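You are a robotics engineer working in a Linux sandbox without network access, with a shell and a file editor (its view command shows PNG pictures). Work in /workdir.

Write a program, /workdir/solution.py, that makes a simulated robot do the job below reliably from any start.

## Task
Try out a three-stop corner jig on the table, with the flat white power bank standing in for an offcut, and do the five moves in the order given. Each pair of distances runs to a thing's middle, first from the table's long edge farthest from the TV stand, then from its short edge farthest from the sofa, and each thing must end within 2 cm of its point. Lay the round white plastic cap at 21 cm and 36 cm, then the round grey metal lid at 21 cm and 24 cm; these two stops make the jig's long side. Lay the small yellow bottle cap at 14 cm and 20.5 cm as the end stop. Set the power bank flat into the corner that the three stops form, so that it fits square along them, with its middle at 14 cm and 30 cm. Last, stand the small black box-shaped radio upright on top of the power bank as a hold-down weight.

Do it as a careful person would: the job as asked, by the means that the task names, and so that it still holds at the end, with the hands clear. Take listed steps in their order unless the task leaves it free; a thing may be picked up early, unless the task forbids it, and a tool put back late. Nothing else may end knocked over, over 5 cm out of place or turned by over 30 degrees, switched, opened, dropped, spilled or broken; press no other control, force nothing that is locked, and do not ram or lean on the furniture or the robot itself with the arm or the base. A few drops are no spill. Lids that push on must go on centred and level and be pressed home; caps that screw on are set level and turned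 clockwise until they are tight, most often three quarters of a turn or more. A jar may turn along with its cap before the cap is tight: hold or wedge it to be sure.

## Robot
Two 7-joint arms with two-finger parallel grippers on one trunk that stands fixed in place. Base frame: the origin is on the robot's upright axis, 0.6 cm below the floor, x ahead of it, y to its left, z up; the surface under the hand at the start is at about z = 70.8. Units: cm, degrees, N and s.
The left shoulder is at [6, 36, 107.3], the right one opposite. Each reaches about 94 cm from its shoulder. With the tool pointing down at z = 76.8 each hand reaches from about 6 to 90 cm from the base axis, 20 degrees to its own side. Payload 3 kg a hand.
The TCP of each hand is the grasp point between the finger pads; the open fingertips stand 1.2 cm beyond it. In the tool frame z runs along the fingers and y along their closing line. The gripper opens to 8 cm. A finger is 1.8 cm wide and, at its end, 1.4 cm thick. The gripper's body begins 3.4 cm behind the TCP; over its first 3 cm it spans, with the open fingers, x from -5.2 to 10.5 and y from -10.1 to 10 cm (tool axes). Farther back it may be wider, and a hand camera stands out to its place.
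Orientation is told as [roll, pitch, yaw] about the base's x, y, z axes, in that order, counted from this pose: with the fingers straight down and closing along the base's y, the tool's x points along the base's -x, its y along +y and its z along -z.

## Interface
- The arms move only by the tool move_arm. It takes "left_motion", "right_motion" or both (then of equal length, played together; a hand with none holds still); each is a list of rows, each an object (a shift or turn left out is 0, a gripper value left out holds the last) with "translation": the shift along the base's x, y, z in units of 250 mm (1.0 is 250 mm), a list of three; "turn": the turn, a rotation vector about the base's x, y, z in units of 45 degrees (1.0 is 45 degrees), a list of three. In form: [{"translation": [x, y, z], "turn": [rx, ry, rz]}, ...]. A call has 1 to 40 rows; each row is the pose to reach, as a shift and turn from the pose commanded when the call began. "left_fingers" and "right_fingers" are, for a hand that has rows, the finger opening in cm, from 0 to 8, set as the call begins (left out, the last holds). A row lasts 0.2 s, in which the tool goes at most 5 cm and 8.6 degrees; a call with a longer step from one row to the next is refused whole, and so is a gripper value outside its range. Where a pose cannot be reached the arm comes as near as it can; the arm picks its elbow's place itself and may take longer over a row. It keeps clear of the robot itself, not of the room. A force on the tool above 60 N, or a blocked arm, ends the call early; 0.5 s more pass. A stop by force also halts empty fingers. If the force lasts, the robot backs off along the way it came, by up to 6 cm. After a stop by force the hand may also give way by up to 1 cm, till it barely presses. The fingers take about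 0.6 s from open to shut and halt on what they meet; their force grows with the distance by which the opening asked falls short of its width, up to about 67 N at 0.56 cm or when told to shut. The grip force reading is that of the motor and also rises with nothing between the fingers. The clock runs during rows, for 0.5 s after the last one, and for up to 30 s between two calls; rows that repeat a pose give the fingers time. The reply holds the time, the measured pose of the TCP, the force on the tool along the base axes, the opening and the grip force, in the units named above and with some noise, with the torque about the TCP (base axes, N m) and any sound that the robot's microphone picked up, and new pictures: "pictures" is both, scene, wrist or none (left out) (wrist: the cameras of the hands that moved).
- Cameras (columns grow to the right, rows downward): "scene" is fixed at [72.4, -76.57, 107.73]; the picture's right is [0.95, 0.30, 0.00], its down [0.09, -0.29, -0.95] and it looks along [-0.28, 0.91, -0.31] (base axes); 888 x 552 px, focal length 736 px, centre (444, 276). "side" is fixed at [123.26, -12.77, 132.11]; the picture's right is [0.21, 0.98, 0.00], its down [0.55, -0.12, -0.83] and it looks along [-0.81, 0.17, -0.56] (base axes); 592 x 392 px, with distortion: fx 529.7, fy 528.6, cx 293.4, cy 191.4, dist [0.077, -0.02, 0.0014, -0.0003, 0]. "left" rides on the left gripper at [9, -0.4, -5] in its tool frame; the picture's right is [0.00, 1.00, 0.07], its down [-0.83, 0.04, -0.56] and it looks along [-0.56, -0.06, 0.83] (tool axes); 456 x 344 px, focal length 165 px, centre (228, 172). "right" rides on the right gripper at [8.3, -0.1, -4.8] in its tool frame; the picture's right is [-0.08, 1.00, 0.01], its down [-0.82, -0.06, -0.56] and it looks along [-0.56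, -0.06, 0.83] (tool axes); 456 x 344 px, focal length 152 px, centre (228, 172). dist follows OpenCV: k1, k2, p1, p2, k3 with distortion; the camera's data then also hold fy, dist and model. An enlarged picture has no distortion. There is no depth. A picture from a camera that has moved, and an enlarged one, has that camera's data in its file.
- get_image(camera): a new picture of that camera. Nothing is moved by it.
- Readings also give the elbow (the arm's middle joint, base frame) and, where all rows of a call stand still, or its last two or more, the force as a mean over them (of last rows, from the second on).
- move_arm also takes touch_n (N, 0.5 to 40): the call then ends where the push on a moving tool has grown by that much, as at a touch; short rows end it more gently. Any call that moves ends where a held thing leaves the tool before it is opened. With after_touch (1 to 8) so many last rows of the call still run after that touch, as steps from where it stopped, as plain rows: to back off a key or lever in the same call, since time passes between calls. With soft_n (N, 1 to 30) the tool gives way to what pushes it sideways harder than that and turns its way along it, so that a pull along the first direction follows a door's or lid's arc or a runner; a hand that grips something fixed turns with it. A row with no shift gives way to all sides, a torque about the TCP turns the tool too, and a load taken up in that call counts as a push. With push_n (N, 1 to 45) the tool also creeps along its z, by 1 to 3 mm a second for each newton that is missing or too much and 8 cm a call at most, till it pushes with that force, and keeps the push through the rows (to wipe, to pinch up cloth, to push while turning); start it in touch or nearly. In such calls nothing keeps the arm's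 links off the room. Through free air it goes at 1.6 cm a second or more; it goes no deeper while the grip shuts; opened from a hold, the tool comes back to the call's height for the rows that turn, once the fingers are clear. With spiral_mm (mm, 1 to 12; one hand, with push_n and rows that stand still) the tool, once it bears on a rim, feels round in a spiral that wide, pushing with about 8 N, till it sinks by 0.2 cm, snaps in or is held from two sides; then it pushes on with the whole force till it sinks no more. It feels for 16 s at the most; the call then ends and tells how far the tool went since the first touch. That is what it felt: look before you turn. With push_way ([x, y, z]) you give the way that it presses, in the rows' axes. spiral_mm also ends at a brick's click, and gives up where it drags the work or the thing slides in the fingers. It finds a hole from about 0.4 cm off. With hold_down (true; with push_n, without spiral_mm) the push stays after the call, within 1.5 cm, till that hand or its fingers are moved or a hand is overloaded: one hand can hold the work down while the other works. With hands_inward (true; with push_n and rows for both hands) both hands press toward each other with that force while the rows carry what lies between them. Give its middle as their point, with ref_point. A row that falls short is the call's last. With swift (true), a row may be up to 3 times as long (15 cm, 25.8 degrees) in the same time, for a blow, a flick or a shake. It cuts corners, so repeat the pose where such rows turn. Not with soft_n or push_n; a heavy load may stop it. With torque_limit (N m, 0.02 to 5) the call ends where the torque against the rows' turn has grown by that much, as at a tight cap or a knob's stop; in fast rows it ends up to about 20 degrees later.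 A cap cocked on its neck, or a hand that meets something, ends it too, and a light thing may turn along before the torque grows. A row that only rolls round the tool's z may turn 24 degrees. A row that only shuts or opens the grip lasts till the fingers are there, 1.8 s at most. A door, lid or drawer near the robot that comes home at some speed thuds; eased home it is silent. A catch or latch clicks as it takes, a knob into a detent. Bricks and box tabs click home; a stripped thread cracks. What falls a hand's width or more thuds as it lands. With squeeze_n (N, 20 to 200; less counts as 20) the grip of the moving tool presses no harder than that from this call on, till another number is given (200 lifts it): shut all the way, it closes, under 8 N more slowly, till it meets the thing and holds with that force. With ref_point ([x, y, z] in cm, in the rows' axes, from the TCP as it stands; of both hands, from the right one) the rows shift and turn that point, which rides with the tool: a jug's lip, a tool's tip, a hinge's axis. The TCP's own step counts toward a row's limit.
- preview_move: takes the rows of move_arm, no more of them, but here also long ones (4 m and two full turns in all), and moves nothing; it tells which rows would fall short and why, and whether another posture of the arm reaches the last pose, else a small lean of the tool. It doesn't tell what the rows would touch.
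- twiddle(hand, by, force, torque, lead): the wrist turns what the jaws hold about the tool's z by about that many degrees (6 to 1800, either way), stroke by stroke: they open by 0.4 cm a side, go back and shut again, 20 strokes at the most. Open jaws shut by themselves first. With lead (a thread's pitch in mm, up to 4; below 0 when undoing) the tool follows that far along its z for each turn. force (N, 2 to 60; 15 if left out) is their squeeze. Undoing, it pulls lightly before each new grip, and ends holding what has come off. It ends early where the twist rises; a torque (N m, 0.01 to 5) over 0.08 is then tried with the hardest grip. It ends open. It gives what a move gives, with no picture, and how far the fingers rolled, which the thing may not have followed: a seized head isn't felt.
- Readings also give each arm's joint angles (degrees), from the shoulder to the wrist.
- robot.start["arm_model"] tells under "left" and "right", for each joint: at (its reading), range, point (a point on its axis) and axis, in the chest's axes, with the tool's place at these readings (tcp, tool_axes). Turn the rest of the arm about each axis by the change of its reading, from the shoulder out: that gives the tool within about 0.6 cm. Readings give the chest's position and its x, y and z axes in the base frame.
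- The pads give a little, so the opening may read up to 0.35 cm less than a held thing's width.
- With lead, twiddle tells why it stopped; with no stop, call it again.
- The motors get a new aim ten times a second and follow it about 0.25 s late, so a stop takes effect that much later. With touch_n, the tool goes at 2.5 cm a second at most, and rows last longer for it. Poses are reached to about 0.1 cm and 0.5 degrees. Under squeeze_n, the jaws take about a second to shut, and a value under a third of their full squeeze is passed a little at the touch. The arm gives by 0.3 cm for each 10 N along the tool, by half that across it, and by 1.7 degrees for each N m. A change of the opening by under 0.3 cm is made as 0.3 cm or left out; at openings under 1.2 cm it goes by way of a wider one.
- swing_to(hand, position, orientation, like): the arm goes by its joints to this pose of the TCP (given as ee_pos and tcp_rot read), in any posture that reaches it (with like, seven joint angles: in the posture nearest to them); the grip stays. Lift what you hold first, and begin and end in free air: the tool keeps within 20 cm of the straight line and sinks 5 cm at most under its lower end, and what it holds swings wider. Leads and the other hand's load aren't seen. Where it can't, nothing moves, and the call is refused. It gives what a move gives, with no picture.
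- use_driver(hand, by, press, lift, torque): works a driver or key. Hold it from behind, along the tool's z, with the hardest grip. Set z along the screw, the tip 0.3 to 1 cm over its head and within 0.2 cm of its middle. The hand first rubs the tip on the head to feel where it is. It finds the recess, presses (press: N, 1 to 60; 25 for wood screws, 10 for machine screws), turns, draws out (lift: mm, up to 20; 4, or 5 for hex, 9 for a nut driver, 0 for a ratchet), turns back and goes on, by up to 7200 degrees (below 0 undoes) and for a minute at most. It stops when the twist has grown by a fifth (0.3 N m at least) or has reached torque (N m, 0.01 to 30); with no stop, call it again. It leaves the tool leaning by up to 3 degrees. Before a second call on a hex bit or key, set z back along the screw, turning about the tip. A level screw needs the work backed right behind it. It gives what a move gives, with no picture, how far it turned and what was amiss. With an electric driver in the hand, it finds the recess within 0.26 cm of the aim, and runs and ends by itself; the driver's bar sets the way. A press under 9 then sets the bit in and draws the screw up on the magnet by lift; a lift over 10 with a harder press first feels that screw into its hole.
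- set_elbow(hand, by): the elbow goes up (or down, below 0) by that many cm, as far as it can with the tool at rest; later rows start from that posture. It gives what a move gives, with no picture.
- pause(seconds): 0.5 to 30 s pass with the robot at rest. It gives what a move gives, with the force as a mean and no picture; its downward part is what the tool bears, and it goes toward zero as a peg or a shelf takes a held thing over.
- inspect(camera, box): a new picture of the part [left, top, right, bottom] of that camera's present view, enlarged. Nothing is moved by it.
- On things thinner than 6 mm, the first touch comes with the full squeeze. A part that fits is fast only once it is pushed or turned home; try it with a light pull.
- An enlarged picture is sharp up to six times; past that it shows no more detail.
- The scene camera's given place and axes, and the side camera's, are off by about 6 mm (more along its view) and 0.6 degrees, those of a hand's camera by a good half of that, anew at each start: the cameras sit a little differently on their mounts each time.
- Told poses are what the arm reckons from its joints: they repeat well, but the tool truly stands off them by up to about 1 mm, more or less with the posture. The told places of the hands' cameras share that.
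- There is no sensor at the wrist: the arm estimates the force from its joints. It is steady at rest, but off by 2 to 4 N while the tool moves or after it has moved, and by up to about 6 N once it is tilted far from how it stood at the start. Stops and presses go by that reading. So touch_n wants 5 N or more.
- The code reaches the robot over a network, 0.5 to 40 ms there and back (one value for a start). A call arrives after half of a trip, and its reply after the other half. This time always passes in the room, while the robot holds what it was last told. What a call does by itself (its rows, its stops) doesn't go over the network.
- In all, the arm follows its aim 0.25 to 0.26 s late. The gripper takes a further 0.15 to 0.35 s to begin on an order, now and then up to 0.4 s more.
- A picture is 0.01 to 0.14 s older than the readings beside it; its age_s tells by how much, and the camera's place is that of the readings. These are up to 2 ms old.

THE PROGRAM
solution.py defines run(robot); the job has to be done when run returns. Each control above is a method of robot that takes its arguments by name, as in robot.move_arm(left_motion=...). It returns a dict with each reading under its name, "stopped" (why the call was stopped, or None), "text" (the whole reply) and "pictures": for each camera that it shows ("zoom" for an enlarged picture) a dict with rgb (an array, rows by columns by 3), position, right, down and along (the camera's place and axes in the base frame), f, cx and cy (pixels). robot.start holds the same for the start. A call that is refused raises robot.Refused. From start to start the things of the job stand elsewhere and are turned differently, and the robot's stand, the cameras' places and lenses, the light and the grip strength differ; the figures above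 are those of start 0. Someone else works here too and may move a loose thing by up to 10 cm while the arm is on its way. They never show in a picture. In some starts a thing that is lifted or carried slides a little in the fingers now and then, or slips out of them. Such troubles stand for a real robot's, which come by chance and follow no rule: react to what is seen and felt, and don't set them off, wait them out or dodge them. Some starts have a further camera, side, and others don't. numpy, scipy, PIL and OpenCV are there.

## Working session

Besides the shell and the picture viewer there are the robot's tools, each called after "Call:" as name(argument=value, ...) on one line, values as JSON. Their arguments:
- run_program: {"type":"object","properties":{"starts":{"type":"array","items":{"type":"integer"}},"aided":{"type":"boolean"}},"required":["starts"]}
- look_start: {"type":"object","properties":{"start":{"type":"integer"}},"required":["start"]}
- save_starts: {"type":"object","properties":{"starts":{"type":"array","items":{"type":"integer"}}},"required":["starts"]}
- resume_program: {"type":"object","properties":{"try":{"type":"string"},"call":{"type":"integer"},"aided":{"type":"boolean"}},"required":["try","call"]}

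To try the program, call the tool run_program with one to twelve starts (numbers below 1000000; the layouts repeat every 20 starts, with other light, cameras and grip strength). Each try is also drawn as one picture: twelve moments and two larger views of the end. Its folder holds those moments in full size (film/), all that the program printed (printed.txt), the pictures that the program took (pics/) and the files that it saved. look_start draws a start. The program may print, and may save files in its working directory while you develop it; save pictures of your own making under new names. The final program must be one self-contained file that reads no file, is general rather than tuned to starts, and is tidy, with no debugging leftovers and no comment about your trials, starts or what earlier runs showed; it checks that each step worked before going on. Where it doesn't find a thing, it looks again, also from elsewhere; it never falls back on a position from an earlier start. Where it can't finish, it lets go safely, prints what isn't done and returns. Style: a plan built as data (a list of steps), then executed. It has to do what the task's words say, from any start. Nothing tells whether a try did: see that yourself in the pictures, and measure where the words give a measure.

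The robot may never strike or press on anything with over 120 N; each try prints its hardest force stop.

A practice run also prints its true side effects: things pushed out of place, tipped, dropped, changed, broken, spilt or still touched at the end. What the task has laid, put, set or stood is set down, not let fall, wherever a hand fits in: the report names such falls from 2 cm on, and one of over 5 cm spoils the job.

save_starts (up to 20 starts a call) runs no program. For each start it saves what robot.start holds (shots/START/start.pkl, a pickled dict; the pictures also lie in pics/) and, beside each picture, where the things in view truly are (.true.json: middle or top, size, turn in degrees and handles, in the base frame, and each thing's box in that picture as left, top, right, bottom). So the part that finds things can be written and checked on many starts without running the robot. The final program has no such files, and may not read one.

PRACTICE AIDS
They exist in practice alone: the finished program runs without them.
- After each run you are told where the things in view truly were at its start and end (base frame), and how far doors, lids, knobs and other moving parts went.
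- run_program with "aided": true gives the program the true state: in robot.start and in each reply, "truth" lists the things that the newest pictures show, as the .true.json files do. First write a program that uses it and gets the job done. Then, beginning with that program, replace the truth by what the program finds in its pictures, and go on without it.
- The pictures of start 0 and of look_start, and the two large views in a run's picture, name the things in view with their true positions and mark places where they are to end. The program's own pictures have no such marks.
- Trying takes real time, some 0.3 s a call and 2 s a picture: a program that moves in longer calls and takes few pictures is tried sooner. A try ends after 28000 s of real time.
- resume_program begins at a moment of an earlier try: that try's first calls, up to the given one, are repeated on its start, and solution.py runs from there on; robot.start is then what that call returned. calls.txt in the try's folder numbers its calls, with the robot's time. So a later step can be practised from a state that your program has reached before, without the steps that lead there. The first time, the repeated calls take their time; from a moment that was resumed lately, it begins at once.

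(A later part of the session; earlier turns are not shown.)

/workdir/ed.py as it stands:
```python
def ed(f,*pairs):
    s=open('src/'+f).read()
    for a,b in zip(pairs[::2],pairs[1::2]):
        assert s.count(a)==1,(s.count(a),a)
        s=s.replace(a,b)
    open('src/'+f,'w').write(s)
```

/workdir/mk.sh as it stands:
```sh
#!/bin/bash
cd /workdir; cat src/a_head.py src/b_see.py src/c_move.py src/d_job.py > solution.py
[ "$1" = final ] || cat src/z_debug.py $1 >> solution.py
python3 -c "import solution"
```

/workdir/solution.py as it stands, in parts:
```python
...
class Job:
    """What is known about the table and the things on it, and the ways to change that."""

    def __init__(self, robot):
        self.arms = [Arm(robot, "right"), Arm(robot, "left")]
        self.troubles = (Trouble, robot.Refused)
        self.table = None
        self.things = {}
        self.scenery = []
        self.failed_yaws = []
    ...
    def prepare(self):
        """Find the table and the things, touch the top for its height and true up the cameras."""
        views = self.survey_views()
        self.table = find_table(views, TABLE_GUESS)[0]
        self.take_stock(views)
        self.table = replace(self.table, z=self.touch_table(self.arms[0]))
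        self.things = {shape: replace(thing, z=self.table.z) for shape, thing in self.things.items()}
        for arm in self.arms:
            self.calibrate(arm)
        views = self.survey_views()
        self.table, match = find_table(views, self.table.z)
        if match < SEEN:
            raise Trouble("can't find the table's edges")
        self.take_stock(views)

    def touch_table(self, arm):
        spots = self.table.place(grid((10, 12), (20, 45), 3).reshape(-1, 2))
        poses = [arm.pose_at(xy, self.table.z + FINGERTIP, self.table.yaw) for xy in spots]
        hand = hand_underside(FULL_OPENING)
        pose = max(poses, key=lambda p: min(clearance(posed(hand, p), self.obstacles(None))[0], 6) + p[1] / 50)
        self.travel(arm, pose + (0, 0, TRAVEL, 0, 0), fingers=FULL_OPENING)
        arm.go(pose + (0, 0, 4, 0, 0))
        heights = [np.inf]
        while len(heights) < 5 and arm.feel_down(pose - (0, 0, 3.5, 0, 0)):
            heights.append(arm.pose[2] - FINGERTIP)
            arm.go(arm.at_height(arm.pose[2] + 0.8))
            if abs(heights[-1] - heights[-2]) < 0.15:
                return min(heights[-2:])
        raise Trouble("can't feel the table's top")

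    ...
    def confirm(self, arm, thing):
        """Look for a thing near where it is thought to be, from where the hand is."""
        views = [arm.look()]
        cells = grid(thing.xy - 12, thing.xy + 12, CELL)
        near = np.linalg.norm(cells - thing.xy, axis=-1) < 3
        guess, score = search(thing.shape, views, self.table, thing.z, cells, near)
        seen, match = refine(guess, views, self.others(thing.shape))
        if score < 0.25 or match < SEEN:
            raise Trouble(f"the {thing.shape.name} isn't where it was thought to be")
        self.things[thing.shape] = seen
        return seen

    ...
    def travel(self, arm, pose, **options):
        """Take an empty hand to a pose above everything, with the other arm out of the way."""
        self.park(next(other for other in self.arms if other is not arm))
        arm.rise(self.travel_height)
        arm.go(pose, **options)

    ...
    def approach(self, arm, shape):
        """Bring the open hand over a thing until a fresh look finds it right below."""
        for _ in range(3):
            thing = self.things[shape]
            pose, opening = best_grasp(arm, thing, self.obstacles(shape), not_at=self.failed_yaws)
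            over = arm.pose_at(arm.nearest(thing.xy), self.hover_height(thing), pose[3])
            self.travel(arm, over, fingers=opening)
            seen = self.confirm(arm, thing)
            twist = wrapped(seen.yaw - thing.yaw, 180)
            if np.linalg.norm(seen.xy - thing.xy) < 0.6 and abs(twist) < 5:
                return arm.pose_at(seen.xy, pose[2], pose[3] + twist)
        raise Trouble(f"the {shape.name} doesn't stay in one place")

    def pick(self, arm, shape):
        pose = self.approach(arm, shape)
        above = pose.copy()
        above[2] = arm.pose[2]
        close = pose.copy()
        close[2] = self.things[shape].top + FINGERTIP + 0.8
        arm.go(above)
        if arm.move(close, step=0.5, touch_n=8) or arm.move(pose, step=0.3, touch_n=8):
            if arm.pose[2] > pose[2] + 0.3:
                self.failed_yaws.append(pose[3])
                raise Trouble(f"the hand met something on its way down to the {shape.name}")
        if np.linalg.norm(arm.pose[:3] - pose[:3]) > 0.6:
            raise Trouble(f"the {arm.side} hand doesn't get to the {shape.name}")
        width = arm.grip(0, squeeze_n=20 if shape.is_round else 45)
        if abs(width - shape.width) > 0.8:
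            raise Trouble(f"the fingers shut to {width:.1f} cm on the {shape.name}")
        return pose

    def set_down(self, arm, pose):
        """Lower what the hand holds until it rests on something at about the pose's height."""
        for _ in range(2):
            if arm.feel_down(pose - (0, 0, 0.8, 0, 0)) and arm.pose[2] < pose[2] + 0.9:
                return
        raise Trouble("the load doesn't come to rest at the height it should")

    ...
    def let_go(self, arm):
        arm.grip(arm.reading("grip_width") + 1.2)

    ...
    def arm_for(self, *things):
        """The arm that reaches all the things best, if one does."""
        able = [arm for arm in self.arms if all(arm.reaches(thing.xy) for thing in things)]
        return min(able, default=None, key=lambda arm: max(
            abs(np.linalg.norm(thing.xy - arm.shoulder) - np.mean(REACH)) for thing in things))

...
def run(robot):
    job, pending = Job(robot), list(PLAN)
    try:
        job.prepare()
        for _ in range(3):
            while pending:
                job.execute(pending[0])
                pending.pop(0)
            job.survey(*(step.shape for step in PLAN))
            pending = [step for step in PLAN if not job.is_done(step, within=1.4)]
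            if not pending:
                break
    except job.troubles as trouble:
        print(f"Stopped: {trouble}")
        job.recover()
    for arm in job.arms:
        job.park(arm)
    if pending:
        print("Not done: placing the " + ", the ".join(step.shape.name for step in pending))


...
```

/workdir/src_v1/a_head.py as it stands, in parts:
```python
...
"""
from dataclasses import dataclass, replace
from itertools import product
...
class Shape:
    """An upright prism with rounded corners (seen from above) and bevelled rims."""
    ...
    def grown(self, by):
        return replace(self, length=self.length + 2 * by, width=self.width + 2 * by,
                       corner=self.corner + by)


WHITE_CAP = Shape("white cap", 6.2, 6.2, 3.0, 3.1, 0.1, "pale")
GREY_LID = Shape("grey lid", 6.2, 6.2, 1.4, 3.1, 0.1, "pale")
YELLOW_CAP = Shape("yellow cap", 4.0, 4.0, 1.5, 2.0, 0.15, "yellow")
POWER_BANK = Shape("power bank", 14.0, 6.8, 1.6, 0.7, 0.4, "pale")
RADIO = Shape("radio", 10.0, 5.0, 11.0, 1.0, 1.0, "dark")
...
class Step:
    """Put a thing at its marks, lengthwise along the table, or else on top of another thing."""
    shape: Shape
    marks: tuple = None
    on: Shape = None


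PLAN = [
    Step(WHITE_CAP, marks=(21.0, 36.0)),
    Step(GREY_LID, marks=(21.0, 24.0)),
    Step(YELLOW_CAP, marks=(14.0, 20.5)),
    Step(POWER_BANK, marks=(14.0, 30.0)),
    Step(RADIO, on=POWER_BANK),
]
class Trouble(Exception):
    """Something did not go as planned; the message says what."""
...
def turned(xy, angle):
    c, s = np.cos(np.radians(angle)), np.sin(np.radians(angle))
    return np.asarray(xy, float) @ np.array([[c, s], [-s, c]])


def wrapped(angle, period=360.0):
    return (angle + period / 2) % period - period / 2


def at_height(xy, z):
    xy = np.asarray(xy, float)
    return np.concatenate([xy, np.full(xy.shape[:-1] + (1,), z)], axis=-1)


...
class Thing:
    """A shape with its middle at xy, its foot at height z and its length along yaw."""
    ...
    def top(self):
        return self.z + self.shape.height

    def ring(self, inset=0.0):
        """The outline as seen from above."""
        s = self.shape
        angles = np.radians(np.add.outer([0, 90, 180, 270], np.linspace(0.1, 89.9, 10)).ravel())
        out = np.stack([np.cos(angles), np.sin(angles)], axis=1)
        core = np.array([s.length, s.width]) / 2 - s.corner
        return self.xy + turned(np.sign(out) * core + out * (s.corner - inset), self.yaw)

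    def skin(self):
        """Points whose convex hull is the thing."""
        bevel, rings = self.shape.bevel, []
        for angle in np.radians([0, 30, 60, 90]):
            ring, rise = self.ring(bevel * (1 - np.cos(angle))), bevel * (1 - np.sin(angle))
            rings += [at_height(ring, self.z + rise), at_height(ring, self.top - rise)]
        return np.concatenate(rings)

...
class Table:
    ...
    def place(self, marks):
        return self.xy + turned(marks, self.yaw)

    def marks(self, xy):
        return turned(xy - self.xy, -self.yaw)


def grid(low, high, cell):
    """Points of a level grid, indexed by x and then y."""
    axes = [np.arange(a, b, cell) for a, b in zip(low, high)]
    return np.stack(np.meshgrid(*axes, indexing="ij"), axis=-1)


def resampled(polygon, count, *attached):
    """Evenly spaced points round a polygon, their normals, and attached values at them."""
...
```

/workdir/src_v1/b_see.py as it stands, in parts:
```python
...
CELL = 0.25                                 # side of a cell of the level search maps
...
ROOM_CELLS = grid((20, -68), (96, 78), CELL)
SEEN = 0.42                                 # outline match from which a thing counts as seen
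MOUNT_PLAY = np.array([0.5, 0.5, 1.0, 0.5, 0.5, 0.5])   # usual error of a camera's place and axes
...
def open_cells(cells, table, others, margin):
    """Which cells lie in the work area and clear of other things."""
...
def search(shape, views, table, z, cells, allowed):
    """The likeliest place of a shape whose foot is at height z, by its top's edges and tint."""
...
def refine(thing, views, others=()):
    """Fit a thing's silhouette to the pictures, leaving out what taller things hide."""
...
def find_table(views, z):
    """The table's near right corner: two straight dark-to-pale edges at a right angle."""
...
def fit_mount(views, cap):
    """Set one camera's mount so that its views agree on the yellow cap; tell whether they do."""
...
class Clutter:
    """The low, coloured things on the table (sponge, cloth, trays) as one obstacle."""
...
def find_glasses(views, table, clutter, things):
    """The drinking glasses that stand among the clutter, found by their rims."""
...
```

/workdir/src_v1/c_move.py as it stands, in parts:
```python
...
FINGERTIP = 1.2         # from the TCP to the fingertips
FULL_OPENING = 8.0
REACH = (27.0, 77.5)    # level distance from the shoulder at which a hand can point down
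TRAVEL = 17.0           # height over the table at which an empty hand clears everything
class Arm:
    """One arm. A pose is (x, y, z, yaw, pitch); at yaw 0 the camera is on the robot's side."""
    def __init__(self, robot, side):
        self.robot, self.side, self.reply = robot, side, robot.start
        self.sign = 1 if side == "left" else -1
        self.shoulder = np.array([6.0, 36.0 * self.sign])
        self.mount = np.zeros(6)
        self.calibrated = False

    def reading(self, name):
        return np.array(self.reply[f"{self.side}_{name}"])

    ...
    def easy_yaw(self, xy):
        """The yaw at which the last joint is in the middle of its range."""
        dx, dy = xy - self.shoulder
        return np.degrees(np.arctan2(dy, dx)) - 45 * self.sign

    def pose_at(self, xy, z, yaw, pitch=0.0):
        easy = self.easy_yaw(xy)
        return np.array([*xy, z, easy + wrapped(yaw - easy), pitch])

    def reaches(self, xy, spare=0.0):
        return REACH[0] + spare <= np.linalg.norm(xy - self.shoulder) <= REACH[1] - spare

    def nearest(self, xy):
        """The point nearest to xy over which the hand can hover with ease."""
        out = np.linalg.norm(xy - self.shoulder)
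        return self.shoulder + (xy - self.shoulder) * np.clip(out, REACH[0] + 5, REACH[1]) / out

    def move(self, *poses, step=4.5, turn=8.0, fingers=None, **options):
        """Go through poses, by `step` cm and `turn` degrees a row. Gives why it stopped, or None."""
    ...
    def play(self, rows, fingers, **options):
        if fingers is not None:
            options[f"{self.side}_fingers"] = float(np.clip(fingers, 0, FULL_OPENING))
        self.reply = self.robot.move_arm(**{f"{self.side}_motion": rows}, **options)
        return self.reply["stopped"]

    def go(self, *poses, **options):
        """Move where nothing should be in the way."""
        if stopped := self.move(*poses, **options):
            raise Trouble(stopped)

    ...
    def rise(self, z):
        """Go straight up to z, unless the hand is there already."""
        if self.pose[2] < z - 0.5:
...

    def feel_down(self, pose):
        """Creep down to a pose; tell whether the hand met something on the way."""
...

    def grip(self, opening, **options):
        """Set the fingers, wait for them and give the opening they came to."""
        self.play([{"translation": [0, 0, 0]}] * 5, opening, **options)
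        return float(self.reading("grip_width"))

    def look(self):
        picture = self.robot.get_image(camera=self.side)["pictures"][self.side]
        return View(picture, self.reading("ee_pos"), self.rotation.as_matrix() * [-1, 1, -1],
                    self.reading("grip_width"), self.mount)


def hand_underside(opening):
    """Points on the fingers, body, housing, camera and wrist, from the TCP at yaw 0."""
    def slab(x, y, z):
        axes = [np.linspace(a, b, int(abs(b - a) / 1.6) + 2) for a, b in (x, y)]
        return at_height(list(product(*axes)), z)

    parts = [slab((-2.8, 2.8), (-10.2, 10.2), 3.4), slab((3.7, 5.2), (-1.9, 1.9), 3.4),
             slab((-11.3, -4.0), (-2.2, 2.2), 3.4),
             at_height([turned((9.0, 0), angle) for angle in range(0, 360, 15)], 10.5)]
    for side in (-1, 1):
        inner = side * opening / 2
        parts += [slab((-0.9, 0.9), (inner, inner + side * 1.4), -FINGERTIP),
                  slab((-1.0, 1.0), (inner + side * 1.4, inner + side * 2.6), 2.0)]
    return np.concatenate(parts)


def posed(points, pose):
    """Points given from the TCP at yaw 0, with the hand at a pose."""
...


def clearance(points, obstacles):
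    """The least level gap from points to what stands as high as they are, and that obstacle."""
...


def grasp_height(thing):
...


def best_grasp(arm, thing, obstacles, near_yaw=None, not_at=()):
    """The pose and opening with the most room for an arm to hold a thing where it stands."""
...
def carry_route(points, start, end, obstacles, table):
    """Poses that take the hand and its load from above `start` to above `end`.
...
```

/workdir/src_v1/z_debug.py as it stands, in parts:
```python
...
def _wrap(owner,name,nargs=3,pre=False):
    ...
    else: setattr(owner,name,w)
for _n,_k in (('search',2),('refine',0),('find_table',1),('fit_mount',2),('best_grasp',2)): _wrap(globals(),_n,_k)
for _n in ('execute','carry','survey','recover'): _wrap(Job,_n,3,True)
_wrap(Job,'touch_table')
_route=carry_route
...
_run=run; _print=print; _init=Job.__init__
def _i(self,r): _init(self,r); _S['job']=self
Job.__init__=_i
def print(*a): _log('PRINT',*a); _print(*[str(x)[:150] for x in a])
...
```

View /workdir/runs/007_start16/pics/000_scene.png

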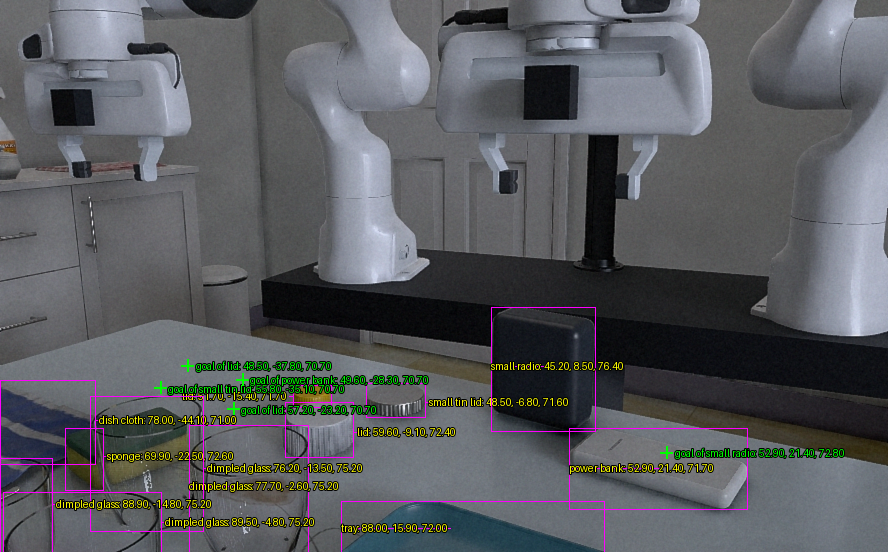

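```bash
cd /workdir && cat > src/d_job.py <<'EOF'
# ---------------------------------------------------------------- working

TABLE_GUESS = 70.5      # rough height of the top, until it has been touched
MAX_LIFT = 4.5          # rather than lift a load higher, the way is cleared
TRIES = 12              # moves that one step may take

# Views of the table: the TCP's x, its y to the arm's own side, and the pitch.
SURVEY_POSES = [(60, 12, 20), (40, 10, 0), (38, 38, 0), (58, 42, 20)]
SURVEY_HEIGHT = 102.0
SURVEY_OFFSETS = (0, 4, -4)

# Views of the yellow cap for calibration: yaw from the easiest, the TCP's offset, its height.
MOUNT_POSES = [(70, (2, 0), 17), (70, (-8, 10), 28), (0, (2, -9), 17), (0, (-7, 0), 17),
               (0, (-3, 10), 20), (-70, (0, -10), 28), (-70, (2, 0), 17)]


class Job:
    """What is known about the table and the things on it, and the ways to change that."""

    def __init__(self, robot, plan):
        self.arms = [Arm(robot, "right"), Arm(robot, "left")]
        self.troubles = (Trouble, robot.Refused)
        self.plan = plan
        self.done = []          # steps that were done at the last look
        self.table = None
        self.things = {}        # where each shape was last seen or put
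        self.missing = []       # shapes that the last look didn't find
        self.scenery = []
        self.failed_yaws = []   # hand yaws that have met something since the last good grasp

    # -- looking

    def others(self, shape):
        return [thing for thing in self.things.values() if thing.shape != shape]

    def obstacles(self, shape):
        return self.others(shape) + self.scenery

    def survey_views(self, offset):
        views = []
        for arm in self.arms:
            for x, y, pitch in SURVEY_POSES:
                xy = np.array([x + offset, (y - 2 * offset) * arm.sign])
                self.travel(arm, arm.pose_at(xy, SURVEY_HEIGHT - 1.5 * abs(offset), 0, pitch))
                views.append(arm.look())
        return views

    def find(self, shape, views, others):
        """Where the views match a shape best, at its last place or elsewhere, and how well."""
        allowed = open_cells(ROOM_CELLS, self.table, others, 0.5)
        guesses = [self.things[shape]] if shape in self.things else []
        for z in {self.table.z, *(guess.z for guess in guesses)}:
            guess, score = search(shape, views, self.table, z, ROOM_CELLS, allowed)
            if score > LIKELY:
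                guesses.append(guess)
        fits = [refine(guess, views, others) for guess in guesses]
        return max(fits, key=lambda fit: fit[1], default=(None, 0))

    def take_stock(self, views):
        found, self.missing = [], []
        for shape in (RADIO, YELLOW_CAP, POWER_BANK, WHITE_CAP, GREY_LID):
            thing, match = self.find(shape, views, found)
            if match > SEEN:
                found.append(thing)
                self.things[shape] = thing
            else:
                self.missing.append(shape)
                if thing:
                    self.things.setdefault(shape, thing)
        clutter = Clutter(views, self.table, found)
        self.scenery = [clutter, *find_glasses(views, self.table, clutter, found)]

    def survey(self):
        """Look the table over, again from other places while a thing is missing."""
        for offset in SURVEY_OFFSETS:
            self.take_stock(self.survey_views(offset))
            if not self.missing:
                return

    def seen(self, shape):
        if shape in self.missing:
            raise Trouble(f"can't find the {shape.name}")
        return self.things[shape]

    def confirm(self, view, thing):
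        """Find a thing in one view, near where it is thought to be."""
        cells = grid(thing.xy - 12, thing.xy + 12, CELL)
        near = np.linalg.norm(cells - thing.xy, axis=-1) < 3
        guess, score = search(thing.shape, [view], self.table, thing.z, cells, near)
        seen, match = refine(guess, [view], self.others(thing.shape))
        if score < LIKELY or match < SEEN:
            raise Trouble(f"the {thing.shape.name} isn't where it was thought to be")
        self.things[thing.shape] = seen
        return seen

    # -- getting ready

    def prepare(self):
        """Find the table and the things, touch the top for its height and true up the cameras."""
        for offset in SURVEY_OFFSETS:
            try:
                self.measure_table(offset, self.table.z if self.table else TABLE_GUESS)
                z = self.touch_table(self.arms[0])
                self.table = replace(self.table, z=z)
                self.things = {shape: replace(thing, z=z) for shape, thing in self.things.items()}
                for arm in self.arms:
                    self.calibrate(arm)
                if self.measure_table(offset, z) > SEEN:
                    return
            except self.troubles as trouble:
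                print(f"Measuring the table: {trouble}")
        raise Trouble("can't make out the table's top and edges")

    def measure_table(self, offset, z):
        """Find the table's corner and the things; give how well the table's edges match."""
        views = self.survey_views(offset)
        self.table, match = find_table(views, z)
        self.take_stock(views)
        return match

    def touch_table(self, arm):
        """The height at which the fingertips twice meet a bare part of the top."""
        def merit(pose):
            return min(clearance(posed(hand, pose), self.obstacles(None))[0], 6) + pose[1] / 50

        hand = hand_underside(FULL_OPENING)
        spots = self.table.place(grid((10, 12), (20, 45), 3).reshape(-1, 2))
        pose = max((arm.pose_at(xy, self.table.z + FINGERTIP, self.table.yaw) for xy in spots),
                   key=merit)
        self.travel(arm, raised(pose, TRAVEL), fingers=FULL_OPENING)
        arm.go(raised(pose, 4))
        heights = [np.inf]
        while len(heights) < 5 and arm.feel_down(raised(pose, -3.5)):
            heights.append(arm.pose[2] - FINGERTIP)
            arm.go(arm.at_height(arm.pose[2] + 0.8))
            if abs(heights[-1] - heights[-2]) < 0.15:
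                return min(heights[-2:])
        raise Trouble("can't feel the table's top")

    def calibrate(self, arm):
        """True up a hand's camera on views of the yellow cap from all round."""
        for attempt in range(3):
            if attempt or YELLOW_CAP in self.missing:
                self.survey()
            cap, views = self.seen(YELLOW_CAP), []
            for turn, (ahead, aside), height in MOUNT_POSES:
                yaw = arm.easy_yaw(cap.xy) + turn * arm.sign
                xy = arm.nearest(cap.xy + turned((ahead, aside * arm.sign), yaw))
                self.travel(arm, arm.pose_at(xy, self.table.z + height, yaw))
                views.append(arm.look())
            if fit_mount(views, cap):
                return
        print(f"The {arm.side} camera's views don't agree; going by its told place")

    # -- moving

    @property
    def travel_height(self):
        return (self.table.z if self.table else TABLE_GUESS) + TRAVEL

    def hover_height(self, thing):
        return max(self.travel_height, thing.top + 10)

    def park(self, arm):
        pose = arm.pose_at(np.array([33.0, 52.0 * arm.sign]), SURVEY_HEIGHT, 0)
        if np.abs(arm.pose - pose).max() > 2:
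            arm.rise(self.travel_height)
            arm.go(pose)

    def travel(self, arm, pose, **options):
        """Take an empty hand to a pose above everything, with the other arm out of the way."""
        self.park(next(other for other in self.arms if other is not arm))
        arm.rise(self.travel_height)
        arm.go(pose, **options)

    def hover(self, arm, shape):
        """Bring the open hand over a thing until a look finds it right below; give the grasp."""
        for _ in range(3):
            thing = self.things[shape]
            pose, opening = best_grasp(arm, thing, self.obstacles(shape), not_at=self.failed_yaws)
            over = arm.pose_at(arm.nearest(thing.xy), self.hover_height(thing), pose[3])
            self.travel(arm, over, fingers=opening)
            seen = self.confirm(arm.look(), thing)
            twist = wrapped(seen.yaw - thing.yaw, 180)
            if np.linalg.norm(seen.xy - thing.xy) < 0.6 and abs(twist) < 5:
                return arm.pose_at(seen.xy, pose[2], pose[3] + twist)
        raise Trouble(f"the {shape.name} doesn't stay in one place")

    def reach_down(self, arm, pose, z):
        """Lower the open hand over a grasp pose to height z, stopping at any touch."""
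        goal = raised(pose, z - pose[2])
        arm.move(raised(pose, arm.pose[2] - pose[2]), goal, step=0.4, touch_n=8)
        if np.linalg.norm(arm.pose[:3] - goal[:3]) > 0.4:
            self.failed_yaws.append(pose[3])
            raise Trouble(f"the {arm.side} hand was stopped on its way down")

    def pick(self, arm, shape):
        """Grip a thing, with a last look from just above it; give the grasp pose."""
        for _ in range(2):
            pose = self.hover(arm, shape)
            self.reach_down(arm, pose, self.things[shape].top + FINGERTIP + 0.8)
            offset = offset_in_jaws(arm, self.things[shape], reach=5.6)
            if offset is not None and np.linalg.norm(offset) < 0.7:
                break
        self.reach_down(arm, pose, pose[2])
        width = arm.grip(0, squeeze_n=20 if shape.is_round else 45)
        if abs(width - shape.width) > 0.8:
            raise Trouble(f"the fingers shut to {width:.1f} cm on the {shape.name}")
        self.failed_yaws = []
        return pose

    def landing(self, goal):
        """The place on the table nearest to a goal where a load comes down clear of all else."""
        def cost(spot):
            room = clearance(spot.foot(), self.others(goal.shape))[0]
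            return np.linalg.norm(spot.xy - goal.xy) + 20 * max(1.2 - room, 0)

        shifts = turned(grid((-2, 0), (2.1, 16), 0.5).reshape(-1, 2), self.table.yaw)
        return min((replace(goal, xy=goal.xy + shift, z=self.table.z) for shift in shifts), key=cost)

    def route(self, arm, start, goal):
        """The poses that carry a thing from its grasp to its landing, and the pose there."""
        thing, obstacles = self.things[goal.shape], self.obstacles(goal.shape)
        landing = self.landing(goal)
        yaw = best_grasp(arm, goal, obstacles, near_yaw=start[3])[0][3]
        end = arm.pose_at(landing.xy, grasp_height(landing), yaw)
        load = Thing(thing.shape, np.zeros(2), thing.z - start[2]).foot()
        points = np.concatenate([hand_underside(thing.shape.width), load])
        return carry_route(points, start, end, obstacles, self.table), end

    def carry(self, arm, goal):
        """Move a thing to its goal with one arm, and look at it and its neighbours there.

        Before a tight or raised goal the load is rested on the table, which shows whether it
        has slid in the fingers, and only then taken the last short way.
        """
        poses, end = self.route(arm, self.pick(arm, goal.shape), goal)
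        arm.go(*poses, step=2)
        arm.set_down(end)
        self.things[goal.shape] = goal
        if np.linalg.norm(end[:2] - goal.xy) > 0.1:
            offset = offset_in_jaws(arm, replace(goal, z=self.table.z), reach=2.4)
            has_slid = offset is not None and abs(offset[0]) > 0.4
            xy = goal.xy - turned((offset[0], 0), end[3]) if has_slid else goal.xy
            end = arm.pose_at(xy, arm.pose[2] + goal.z - self.table.z, end[3])
            lifted = arm.at_height(end[2] + 1.0)
            arm.go(lifted, lifted, raised(end, 1.0), step=3)
            arm.set_down(end)
        arm.let_go()
        arm.rise(self.hover_height(goal))
        view = arm.look()
        self.confirm(view, goal)
        for other in self.others(goal.shape):
            if np.linalg.norm(other.xy - goal.xy) < 14 and abs(other.top - goal.top) < 3:
                self.confirm(view, other)

    def recover(self):
        """Put down whatever a hand still holds, and lift both hands clear, open."""
        for arm in self.arms:
            if arm.is_shut and arm.grip(0) > 1:
                for _ in range(2):
                    arm.feel_down(arm.at_height(self.table.z + FINGERTIP))
                arm.let_go()
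            arm.rise(self.travel_height)
            if arm.is_shut:
                arm.grip(FULL_OPENING)

    def withdraw(self):
        self.recover()
        for arm in self.arms:
            self.park(arm)

    # -- deciding

    def goal(self, step):
        if step.on is None:
            return self.table.lay(step.shape, step.marks)
        base = self.seen(step.on)
        return Thing(step.shape, base.xy, base.top, base.yaw)

    def is_done(self, step):
        """Whether a step's thing is at its goal; once there, it gets slack for the far views."""
        if step.shape in self.missing or step.on in self.missing:
            return False
        thing, goal = self.things[step.shape], self.goal(step)
        within = step.within + 0.5 * (step in self.done)
        square = step.shape.is_round or abs(wrapped(thing.yaw - goal.yaw, 180)) < 5 * within
        return square and np.linalg.norm(thing.xy - goal.xy) < within

    def pending(self):
        self.done = [step for step in self.plan if self.is_done(step)]
        return [step for step in self.plan if step not in self.done]

    def arm_for(self, *things):
        """The arm that reaches all the things best, if one does."""
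        def strain(arm):
            return max(abs(np.linalg.norm(t.xy - arm.shoulder) - np.mean(REACH)) for t in things)

        able = [arm for arm in self.arms if all(arm.reaches(thing.xy) for thing in things)]
        return min(able, key=strain, default=None)

    def free_spot(self, thing, arms, keep_clear=()):
        """A roomy place near a thing that the given arms all reach, off the jig."""
        def merit(spot):
            hands = [posed(hand, [*spot.xy, grasp_height(spot), spot.yaw + turn]) for turn in (0, 180)]
            room = min(clearance(np.concatenate([spot.foot(), *hands]), obstacles)[0],
                       clearance(spot.foot(), keep_clear)[0] + 2)
            return min(room, 3) - 0.05 * np.linalg.norm(spot.xy - thing.xy)

        hand = hand_underside(FULL_OPENING)
        obstacles = self.obstacles(thing.shape) + [self.goal(s) for s in self.plan if s.marks]
        spots = [self.table.lay(thing.shape, m) for m in grid((8, 10), (25, 112), 2).reshape(-1, 2)]
        spots = [spot for spot in spots if all(arm.reaches(spot.xy, spare=5) for arm in arms)]
        if not spots:
            raise Trouble(f"there is no place within reach to put the {thing.shape.name} down")
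        return max(spots, key=merit)

    def corridor(self, *ends):
        """The room that a low carry needs: round both its ends, and a lane along the near edge."""
        along = [self.table.marks(end.xy)[1] for end in ends]
        lane = self.table.lay(Shape("lane", np.ptp(along), 20, 1, 0, 0, ""), (10, np.mean(along)))
        return [lane, *(replace(end, shape=end.shape.grown(9)) for end in ends)]

    def blocker(self, arm, thing, goal, movable):
        """The movable thing, if any, that crowds the grasp or the goal, or bars a low carry."""
        for end in (thing, goal):
            pose, opening = best_grasp(arm, end, self.obstacles(end.shape))
            points = np.concatenate([posed(hand_underside(opening), pose), end.foot(inset=0.6)])
            room, other = clearance(points, movable)
            if room < 0.4:
                return other
        start = best_grasp(arm, thing, self.obstacles(thing.shape))[0]
        highest = max(self.route(arm, start, goal)[0], key=lambda pose: pose[2])
        tall = [other for other in movable if other.top > highest[2]]
        return tall[0] if tall and highest[2] > start[2] + MAX_LIFT else None

    def advance(self, goal, fixed):
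        """Make the next move toward a goal: clear the way, pass the thing on, or put it there.

        The shapes in `fixed` are not moved out of the way.
        """
        thing = self.seen(goal.shape)
        if not self.arm_for(thing) or not self.arm_for(goal):
            raise Trouble(f"the {thing.shape.name} or its place is out of reach")
        if not self.arm_for(thing, goal):
            goal = self.free_spot(thing, self.arms)
        arm = self.arm_for(thing, goal)
        movable = [o for o in self.others(thing.shape) if o.shape not in fixed and self.arm_for(o)]
        if blocker := self.blocker(arm, thing, goal, movable):
            aside = self.free_spot(blocker, [self.arm_for(blocker)], self.corridor(thing, goal))
            self.advance(aside, [*fixed, thing.shape])
        else:
            self.carry(arm, goal)

    def execute(self):
        """Work at the plan's first open step, until a look over the table finds them all done."""
        tries = Counter()
        if self.missing:
            self.survey()
        while pending := self.pending():
            step = pending[0]
            tries[step] += 1
            if step.shape in self.missing:
                raise Trouble(f"can't find the {step.shape.name}")
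            if tries[step] > TRIES:
                raise Trouble(f"the {step.shape.name} doesn't get to its place")
            try:
                self.advance(self.goal(step), [s.shape for s in self.plan[:self.plan.index(step)]])
                if not self.pending():
                    self.survey()
            except self.troubles as trouble:
                print(f"Placing the {step.shape.name}: {trouble}")
                self.recover()
                self.survey()


def run(robot):
    job = Job(robot, PLAN)
    try:
        job.prepare()
        job.execute()
    except job.troubles as trouble:
        print(f"Stopped: {trouble}")
    try:
        job.withdraw()
    except job.troubles as trouble:
        print(f"The hands couldn't be taken away: {trouble}")
    for step in PLAN:
        if step not in job.done:
            print(f"Not done: placing the {step.shape.name}")
EOF
cat > e.py <<'EOF'
from ed import ed
ed('a_head.py',
'from dataclasses import','from collections import Counter\nfrom dataclasses import',
'''    on: Shape = None
''','''    on: Shape = None
    within: float = 0.6
''',
'Step(RADIO, on=POWER_BANK)','Step(RADIO, on=POWER_BANK, within=1.2)',
'''    def skin(self):''','''    def foot(self, inset=0.0):
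        """Points spread over the underside."""
        rim = resampled(self.ring(inset), 30)[0]
        return at_height(np.concatenate([rim, (rim[::3] + self.xy) / 2]), self.z + 0.01)

    def skin(self):''',
'''        return turned(xy - self.xy, -self.yaw)


def grid''','''        return turned(xy - self.xy, -self.yaw)

    def lay(self, shape, marks):
        """A shape on the top, at these marks, lengthwise along the long edge."""
        return Thing(shape, self.place(marks), self.z, self.yaw + 90)


def grid''')
ed('b_see.py','SEEN = 0.42 ','''LIKELY = 0.18                               # search score from which a place is worth fitting
SEEN = 0.42 ''')
ed('c_move.py',
'self.calibrated = False','self.is_shut = False',
'''        if fingers is not None:
''','''        if fingers is not None:
            self.is_shut = fingers == 0
''',
'''    def look(self):''','''    def let_go(self):
        self.grip(self.reading("grip_width") + 1.2)

    def look(self):''',
'''    def grip(self, opening''','''    def set_down(self, pose):
        """Lower what the hand holds until it rests on something at about the pose's height."""
        for _ in range(2):
            if self.feel_down(raised(pose, -0.8)) and self.pose[2] < pose[2] + 0.7:
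                return
        raise Trouble("the load doesn't come to rest at the height it should")

    def grip(self, opening''',
'''def hand_underside''','''def raised(pose, by):
    return pose + (0, 0, by, 0, 0)


def offset_in_jaws(arm, thing, reach):
    """A thing's middle from the TCP, along and across the jaws; None unless it shows there."""
    views, pose = [arm.look()], arm.pose
    fits = [refine(replace(thing, xy=pose[:2] + turned((shift, 0), pose[3])), views)
            for shift in np.arange(-reach, reach + 0.1, 0.8)]
    seen, match = max(fits, key=lambda fit: fit[1] - 0.02 * np.linalg.norm(fit[0].xy - pose[:2]))
    return turned(seen.xy - pose[:2], -pose[3]) if match > 0.5 else None


def hand_underside''')
ed('z_debug.py',
"('best_grasp',2))","('best_grasp',2),('offset_in_jaws',2))",
"('execute','carry',","('advance','carry',",
"def _i(self,r): _init(self,r)","def _i(self,*r): _init(self,*r)",
"_wrap(Job,'touch_table')","_wrap(Job,'touch_table'); _wrap(Job,'blocker')")
EOF
python3 e.py && ./mk.sh && cat > score.py <<'EOF'
import re,sys,glob,numpy as np
for d in sorted(glob.glob(sys.argv[1])):
    L=open(d+'/log.txt').read().split('\n')
    print('==',d,L[-2].split()[0],'cpu',L[-2].split()[-1])
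    for i,l in enumerate(L):
        if re.search(sys.argv[2],l): print('  ',l[:int(sys.argv[3]) if len(sys.argv)>3 else 150])
EOF
```

```text
(no output)
```

```bash
cd /workdir && cat > e.py <<'EOF'
from ed import ed
ed('d_job.py',
'''        highest = max(self.route(arm, start, goal)[0], key=lambda pose: pose[2])
        tall = [other for other in movable if other.top > highest[2]]
        return tall[0] if tall and highest[2] > start[2] + MAX_LIFT else None
''','''        corridor = self.corridor(thing, goal)
        for other in movable:
            if other.shape.height > MAX_LIFT and clearance(other.foot(), corridor)[0] < 0:
                if self.route(arm, start, goal)[0][:, 2].max() > start[2] + MAX_LIFT:
                    return other
        return None
''')
EOF
python3 e.py && ./mk.sh
```

```text
(no output)
```

Call:
run_program(starts=[26,3,4,19,22,0,8,17], aided=true)

```text
start 26: the program ran to its end; ended at 394 s after 226 calls; force stops 0; side effects: none; picture: runs/008_start26/film.png
truly, at the start (base frame, cm): lid middle [56.5, -2.3, 71.4], turned -67.0 degrees; table top [79.5, 11.0, 69.9], turned -90.0 degrees; small tin lid middle [43.8, 1.6, 70.6], turned -44.0 degrees; lid middle [47.8, -9.5, 70.6], turned -49.0 degrees; power bank middle [37.3, 28.7, 70.7], turned 1.0 degrees; small radio middle [49.3, 40.9, 75.4], turned 24.0 degrees; dimpled glass middle [74.0, 7.4, 74.1], turned -102.0 degrees; sponge middle [68.7, -13.5, 71.5]; dish cloth middle [78.6, -34.0, 69.9], its own corners [[62.7, -49.5, 70.0], [93.0, -49.7, 70.0], [93.8, -19.3, 70.0], [63.6, -19.1, 70.0]], 100% lying open; dimpled glass middle [70.4, -3.5, 74.1], turned -38.0 degrees; tray middle [81.6, 26.9, 70.9], turned -90.0 degrees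; teaspoon middle [83.0, -17.3, 70.6], turned -1.0 degrees
truly, at the end (base frame, cm): lid middle [54.9, -14.8, 71.4], turned -96.0 degrees; table top [79.5, 11.0, 69.9], turned -90.0 degrees; small tin lid middle [54.9, -26.9, 70.6], turned -35.0 degrees; lid middle [48.1, -30.4, 70.6], turned -48.0 degrees; power bank middle [48.0, -21.0, 70.7], turned 0.0 degrees; small radio middle [48.1, -20.9, 77.0], turned -90.0 degrees
Placing the grey lid: stopped in row 6 (right hand): the held thing left the tool; the commanded pose is now the measured one
Placing the radio: the load doesn't come to rest at the height it should

start 3: the program ran to its end; ended at 314 s after 175 calls; force stops 0; side effects: none; picture: runs/008_start3/film.png
truly, at the start (base frame, cm): lid middle [55.8, 1.3, 71.3], turned -134.0 degrees; table top [77.6, 15.0, 69.8], turned -88.0 degrees; small tin lid middle [42.3, 3.9, 70.5], turned -110.0 degrees; lid middle [47.4, -6.2, 70.5], turned -53.0 degrees; power bank middle [48.0, 36.1, 70.6], turned 10.0 degrees; small radio middle [45.7, 14.2, 75.3], turned -113.0 degrees; dimpled glass middle [69.8, 10.8, 74.0], turned -80.0 degrees; dimpled glass middle [70.8, -0.2, 74.0], turned -92.0 degrees; dimpled glass middle [80.9, 10.2, 74.0], turned -166.0 degrees; sponge middle [67.5, -9.8, 71.4]; tray middle [79.3, 30.9, 70.8], turned -89.0 degrees; dish cloth middle [77.9, -29.9, 69.9], its own corners [[62.5, -45.9, 69.9], [92.8, -45.3, 69.9], [92.8, -14.9, 69.9], [62.5, -15.5, 69.9]], 100% lying open; dimpled glass middle [82.5, -3.2, 74.0], turned -129.0 degrees; dimpled glass middle [91.3, 10.9, 74.0], turned -65.0 degrees; teaspoon middle [81.9, -13.2, 70.5], turned 1.0 degrees
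truly, at the end (base frame, cm): lid middle [53.9, -11.6, 71.3], turned -149.0 degrees; table top [77.6, 15.0, 69.8], turned -88.0 degrees; small tin lid middle [54.3, -23.8, 70.5], turned -110.0 degrees; lid middle [47.4, -27.9, 70.5], turned -50.0 degrees; power bank middle [47.1, -17.8, 70.6], turned 2.0 degrees; small radio middle [47.2, -17.8, 76.9], turned -88.0 degrees

start 4: the program ran to its end; ended at 608 s after 373 calls; force stops 0; side effects: juice/cap was dropped, not set down; picture: runs/008_start4/film.png
truly, at the start (base frame, cm): lid middle [59.4, -9.4, 71.3], turned -44.0 degrees; table top [81.4, 0.2, 69.8], turned -95.0 degrees; small tin lid middle [46.5, -8.1, 70.5], turned -52.0 degrees; lid middle [49.5, -16.2, 70.5], turned -50.0 degrees; power bank middle [61.4, 20.8, 70.6], turned -10.0 degrees; small radio middle [52.2, 6.5, 75.3], turned 107.0 degrees; sponge middle [68.3, -23.2, 71.4]; dish cloth middle [76.2, -44.5, 69.9], its own corners [[58.9, -58.5, 69.9], [89.1, -61.6, 69.9], [92.8, -31.4, 69.9], [62.7, -28.3, 69.9]], 100% lying open; dimpled glass middle [73.5, -4.7, 74.1], turned -133.0 degrees; dimpled glass middle [75.3, -15.4, 74.1], turned -90.0 degrees; teaspoon middle [82.2, -28.4, 70.5], turned -6.0 degrees
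truly, at the end (base frame, cm): lid middle [54.3, -23.5, 72.1], turned -16.0 degrees; table top [81.4, 0.2, 69.8], turned -95.0 degrees; small tin lid middle [53.4, -35.2, 70.5], turned -8.0 degrees; lid middle [54.8, -27.5, 70.5], turned 145.0 degrees; power bank middle [61.4, 20.8, 70.6], turned -10.0 degrees; small radio middle [52.2, 6.5, 75.3], turned 107.0 degrees
Placing the yellow cap: the yellow cap isn't where it was thought to be
Placing the white cap: the load doesn't come to rest at the height it should
Placing the white cap: the grey lid isn't where it was thought to be
Placing the grey lid: the yellow cap isn't where it was thought to be
Stopped: can't find the yellow cap
Not done: placing the yellow cap
Not done: placing the power bank
Not done: placing the radio

start 19: the program ran to its end; ended at 386 s after 227 calls; force stops 0; side effects: none; picture: runs/008_start19/film.png
truly, at the start (base frame, cm): lid middle [56.0, -15.3, 72.3], turned -74.0 degrees; table top [79.5, -3.9, 70.8], turned -96.0 degrees; small tin lid middle [44.8, -10.4, 71.5], turned -47.0 degrees; lid middle [45.7, -19.1, 71.5], turned -41.0 degrees; power bank middle [52.4, 5.0, 71.6], turned -26.0 degrees; small radio middle [37.9, 0.7, 76.3], turned -141.0 degrees; sponge middle [66.0, -27.0, 72.4]; dimpled glass middle [71.1, -6.6, 75.0], turned -109.0 degrees; dish cloth middle [73.5, -48.4, 70.8], its own corners [[56.0, -62.1, 70.8], [86.0, -65.7, 70.9], [90.3, -35.6, 70.8], [60.2, -32.0, 70.8]], 100% lying open; dimpled glass middle [72.2, -18.0, 75.0], turned -65.0 degrees; teaspoon middle [79.7, -32.4, 71.5], turned -7.0 degrees
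truly, at the end (base frame, cm): lid middle [52.3, -26.9, 72.3], turned -74.0 degrees; table top [79.5, -3.9, 70.8], turned -96.0 degrees; small tin lid middle [50.9, -38.8, 71.5], turned -47.0 degrees; lid middle [43.6, -41.5, 71.5], turned -64.0 degrees; power bank middle [44.6, -32.0, 71.6], turned -6.0 degrees; small radio middle [44.6, -32.0, 77.9], turned -96.0 degrees
Placing the yellow cap: the yellow cap isn't where it was thought to be

start 22: the program ran to its end; ended at 451 s after 258 calls; force stops 0; side effects: none; picture: runs/008_start22/film.png
truly, at the start (base frame, cm): lid middle [59.0, -6.7, 71.7], turned -45.0 degrees; table top [81.5, 7.3, 70.2], turned -89.0 degrees; small tin lid middle [47.6, -3.6, 70.9], turned -95.0 degrees; lid middle [52.0, -13.8, 71.0], turned -134.0 degrees; power bank middle [59.4, 6.8, 71.0], turned 12.0 degrees; small radio middle [55.7, 24.8, 75.7], turned 56.0 degrees; dimpled glass middle [74.8, 2.2, 74.5], turned -83.0 degrees; sponge middle [69.4, -17.9, 71.8]; dimpled glass middle [78.0, -9.1, 74.5], turned -72.0 degrees
truly, at the end (base frame, cm): lid middle [57.5, -19.4, 71.7], turned -90.0 degrees; table top [81.5, 7.3, 70.2], turned -89.0 degrees; small tin lid middle [57.7, -31.6, 70.9], turned -152.0 degrees; lid middle [51.2, -35.1, 71.0], turned -120.0 degrees; power bank middle [50.9, -25.6, 71.0], turned 1.0 degrees; small radio middle [51.1, -25.7, 77.3], turned -88.0 degrees
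Placing the grey lid: stopped in row 6 (right hand): the held thing left the tool; the commanded pose is now the measured one
Placing the grey lid: the grey lid isn't where it was thought to be
Placing the radio: the load doesn't come to rest at the height it should

start 0: the program ran to its end; ended at 516 s after 291 calls; force stops 0; side effects: none; picture: runs/008_start0/film.png
truly, at the start (base frame, cm): lid middle [66.1, -6.2, 72.3], turned -150.0 degrees; table top [87.9, 4.9, 70.8], turned -93.0 degrees; small tin lid middle [51.8, -3.0, 71.5], turned -50.0 degrees; lid middle [56.3, -11.5, 71.6], turned -60.0 degrees; power bank middle [67.1, 18.7, 71.6], turned -3.0 degrees; small radio middle [54.8, 41.9, 76.3], turned -147.0 degrees; dimpled glass middle [79.3, 1.8, 75.1], turned -119.0 degrees; sponge middle [75.0, -17.4, 72.4]; tray middle [90.9, 20.6, 71.9], turned -94.0 degrees
truly, at the end (base frame, cm): lid middle [62.1, -19.8, 72.3], turned -151.0 degrees; table top [87.9, 4.9, 70.8], turned -93.0 degrees; small tin lid middle [61.2, -31.8, 71.5], turned -49.0 degrees; lid middle [54.5, -34.8, 71.6], turned -59.0 degrees; power bank middle [54.8, -25.3, 71.6], turned -3.0 degrees; small radio middle [54.9, -25.4, 77.9], turned 87.0 degrees
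Placing the power bank: the left hand was stopped on its way down
Placing the power bank: stopped in row 4 (right hand): the held thing left the tool; the commanded pose is now the measured one
Placing the radio: the load doesn't come to rest at the height it should

start 8: the program ran to its end; ended at 438 s after 252 calls; force stops 0; side effects: none; picture: runs/008_start8/film.png
truly, at the start (base frame, cm): lid middle [58.0, -8.4, 71.7], turned -38.0 degrees; table top [80.6, 4.8, 70.2], turned -92.0 degrees; small tin lid middle [45.2, -5.7, 70.9], turned -145.0 degrees; lid middle [47.6, -13.9, 70.9], turned -101.0 degrees; power bank middle [43.3, 11.7, 71.0], turned 12.0 degrees; small radio middle [43.5, 28.5, 75.7], turned 169.0 degrees; dimpled glass middle [76.0, 0.7, 74.4], turned -102.0 degrees; tray middle [83.2, 20.6, 71.2], turned -92.0 degrees; dimpled glass middle [86.5, 0.1, 74.4], turned -152.0 degrees; dimpled glass middle [73.1, -9.4, 74.4], turned -106.0 degrees; sponge middle [69.0, -19.3, 71.8]; dimpled glass middle [86.6, -9.9, 74.4], turned -77.0 degrees; dimpled glass middle [96.5, 0.8, 74.4], turned -77.0 degrees; dish cloth middle [78.2, -40.1, 70.2], its own corners [[61.9, -55.1, 70.3], [92.1, -56.3, 70.3], [93.9, -26.0, 70.3], [63.7, -24.7, 70.3]], 100% lying open; short glass middle [104.9, 16.4, 74.8], turned -77.0 degrees
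truly, at the end (base frame, cm): lid middle [55.2, -20.4, 71.7], turned -38.0 degrees; table top [80.6, 4.8, 70.2], turned -92.0 degrees; small tin lid middle [55.0, -32.6, 70.9], turned -145.0 degrees; lid middle [47.9, -35.5, 70.9], turned -109.0 degrees; power bank middle [48.1, -26.2, 71.0], turned -2.0 degrees; small radio middle [48.2, -26.2, 77.3], turned -91.0 degrees
Placing the yellow cap: stopped in row 10 (right hand): the held thing left the tool; the commanded pose is now the measured one
Placing the power bank: stopped in row 12 (right hand): the held thing left the tool; the commanded pose is now the measured one
Placing the radio: the load doesn't come to rest at the height it should

start 17: the program ran to its end; ended at 548 s after 315 calls; force stops 0; side effects: none; picture: runs/008_start17/film.png
truly, at the start (base frame, cm): lid middle [62.3, -7.0, 72.2], turned -98.0 degrees; table top [84.2, 5.1, 70.7], turned -92.0 degrees; small tin lid middle [48.9, -3.1, 71.4], turned -134.0 degrees; lid middle [51.8, -13.9, 71.5], turned -64.0 degrees; power bank middle [56.7, 13.7, 71.5], turned 5.0 degrees; small radio middle [45.3, 27.2, 76.2], turned 91.0 degrees; sponge middle [72.6, -19.1, 72.3]; dimpled glass middle [79.5, 1.0, 75.0], turned -102.0 degrees; dimpled glass middle [76.2, -8.9, 75.0], turned -96.0 degrees
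truly, at the end (base frame, cm): lid middle [59.0, -20.2, 72.2], turned -113.0 degrees; table top [84.2, 5.1, 70.7], turned -92.0 degrees; small tin lid middle [58.7, -32.3, 71.4], turned -161.0 degrees; lid middle [51.6, -35.5, 71.5], turned -64.0 degrees; power bank middle [51.8, -26.1, 71.5], turned -2.0 degrees; small radio middle [52.0, -26.0, 77.8], turned 89.0 degrees
Placing the grey lid: stopped in row 21 (right hand): the held thing left the tool; the commanded pose is now the measured one
Placing the grey lid: the grey lid isn't where it was thought to be
Placing the power bank: stopped in row 7 (right hand): the held thing left the tool; the commanded pose is now the measured one
Placing the radio: the load doesn't come to rest at the height it should
```

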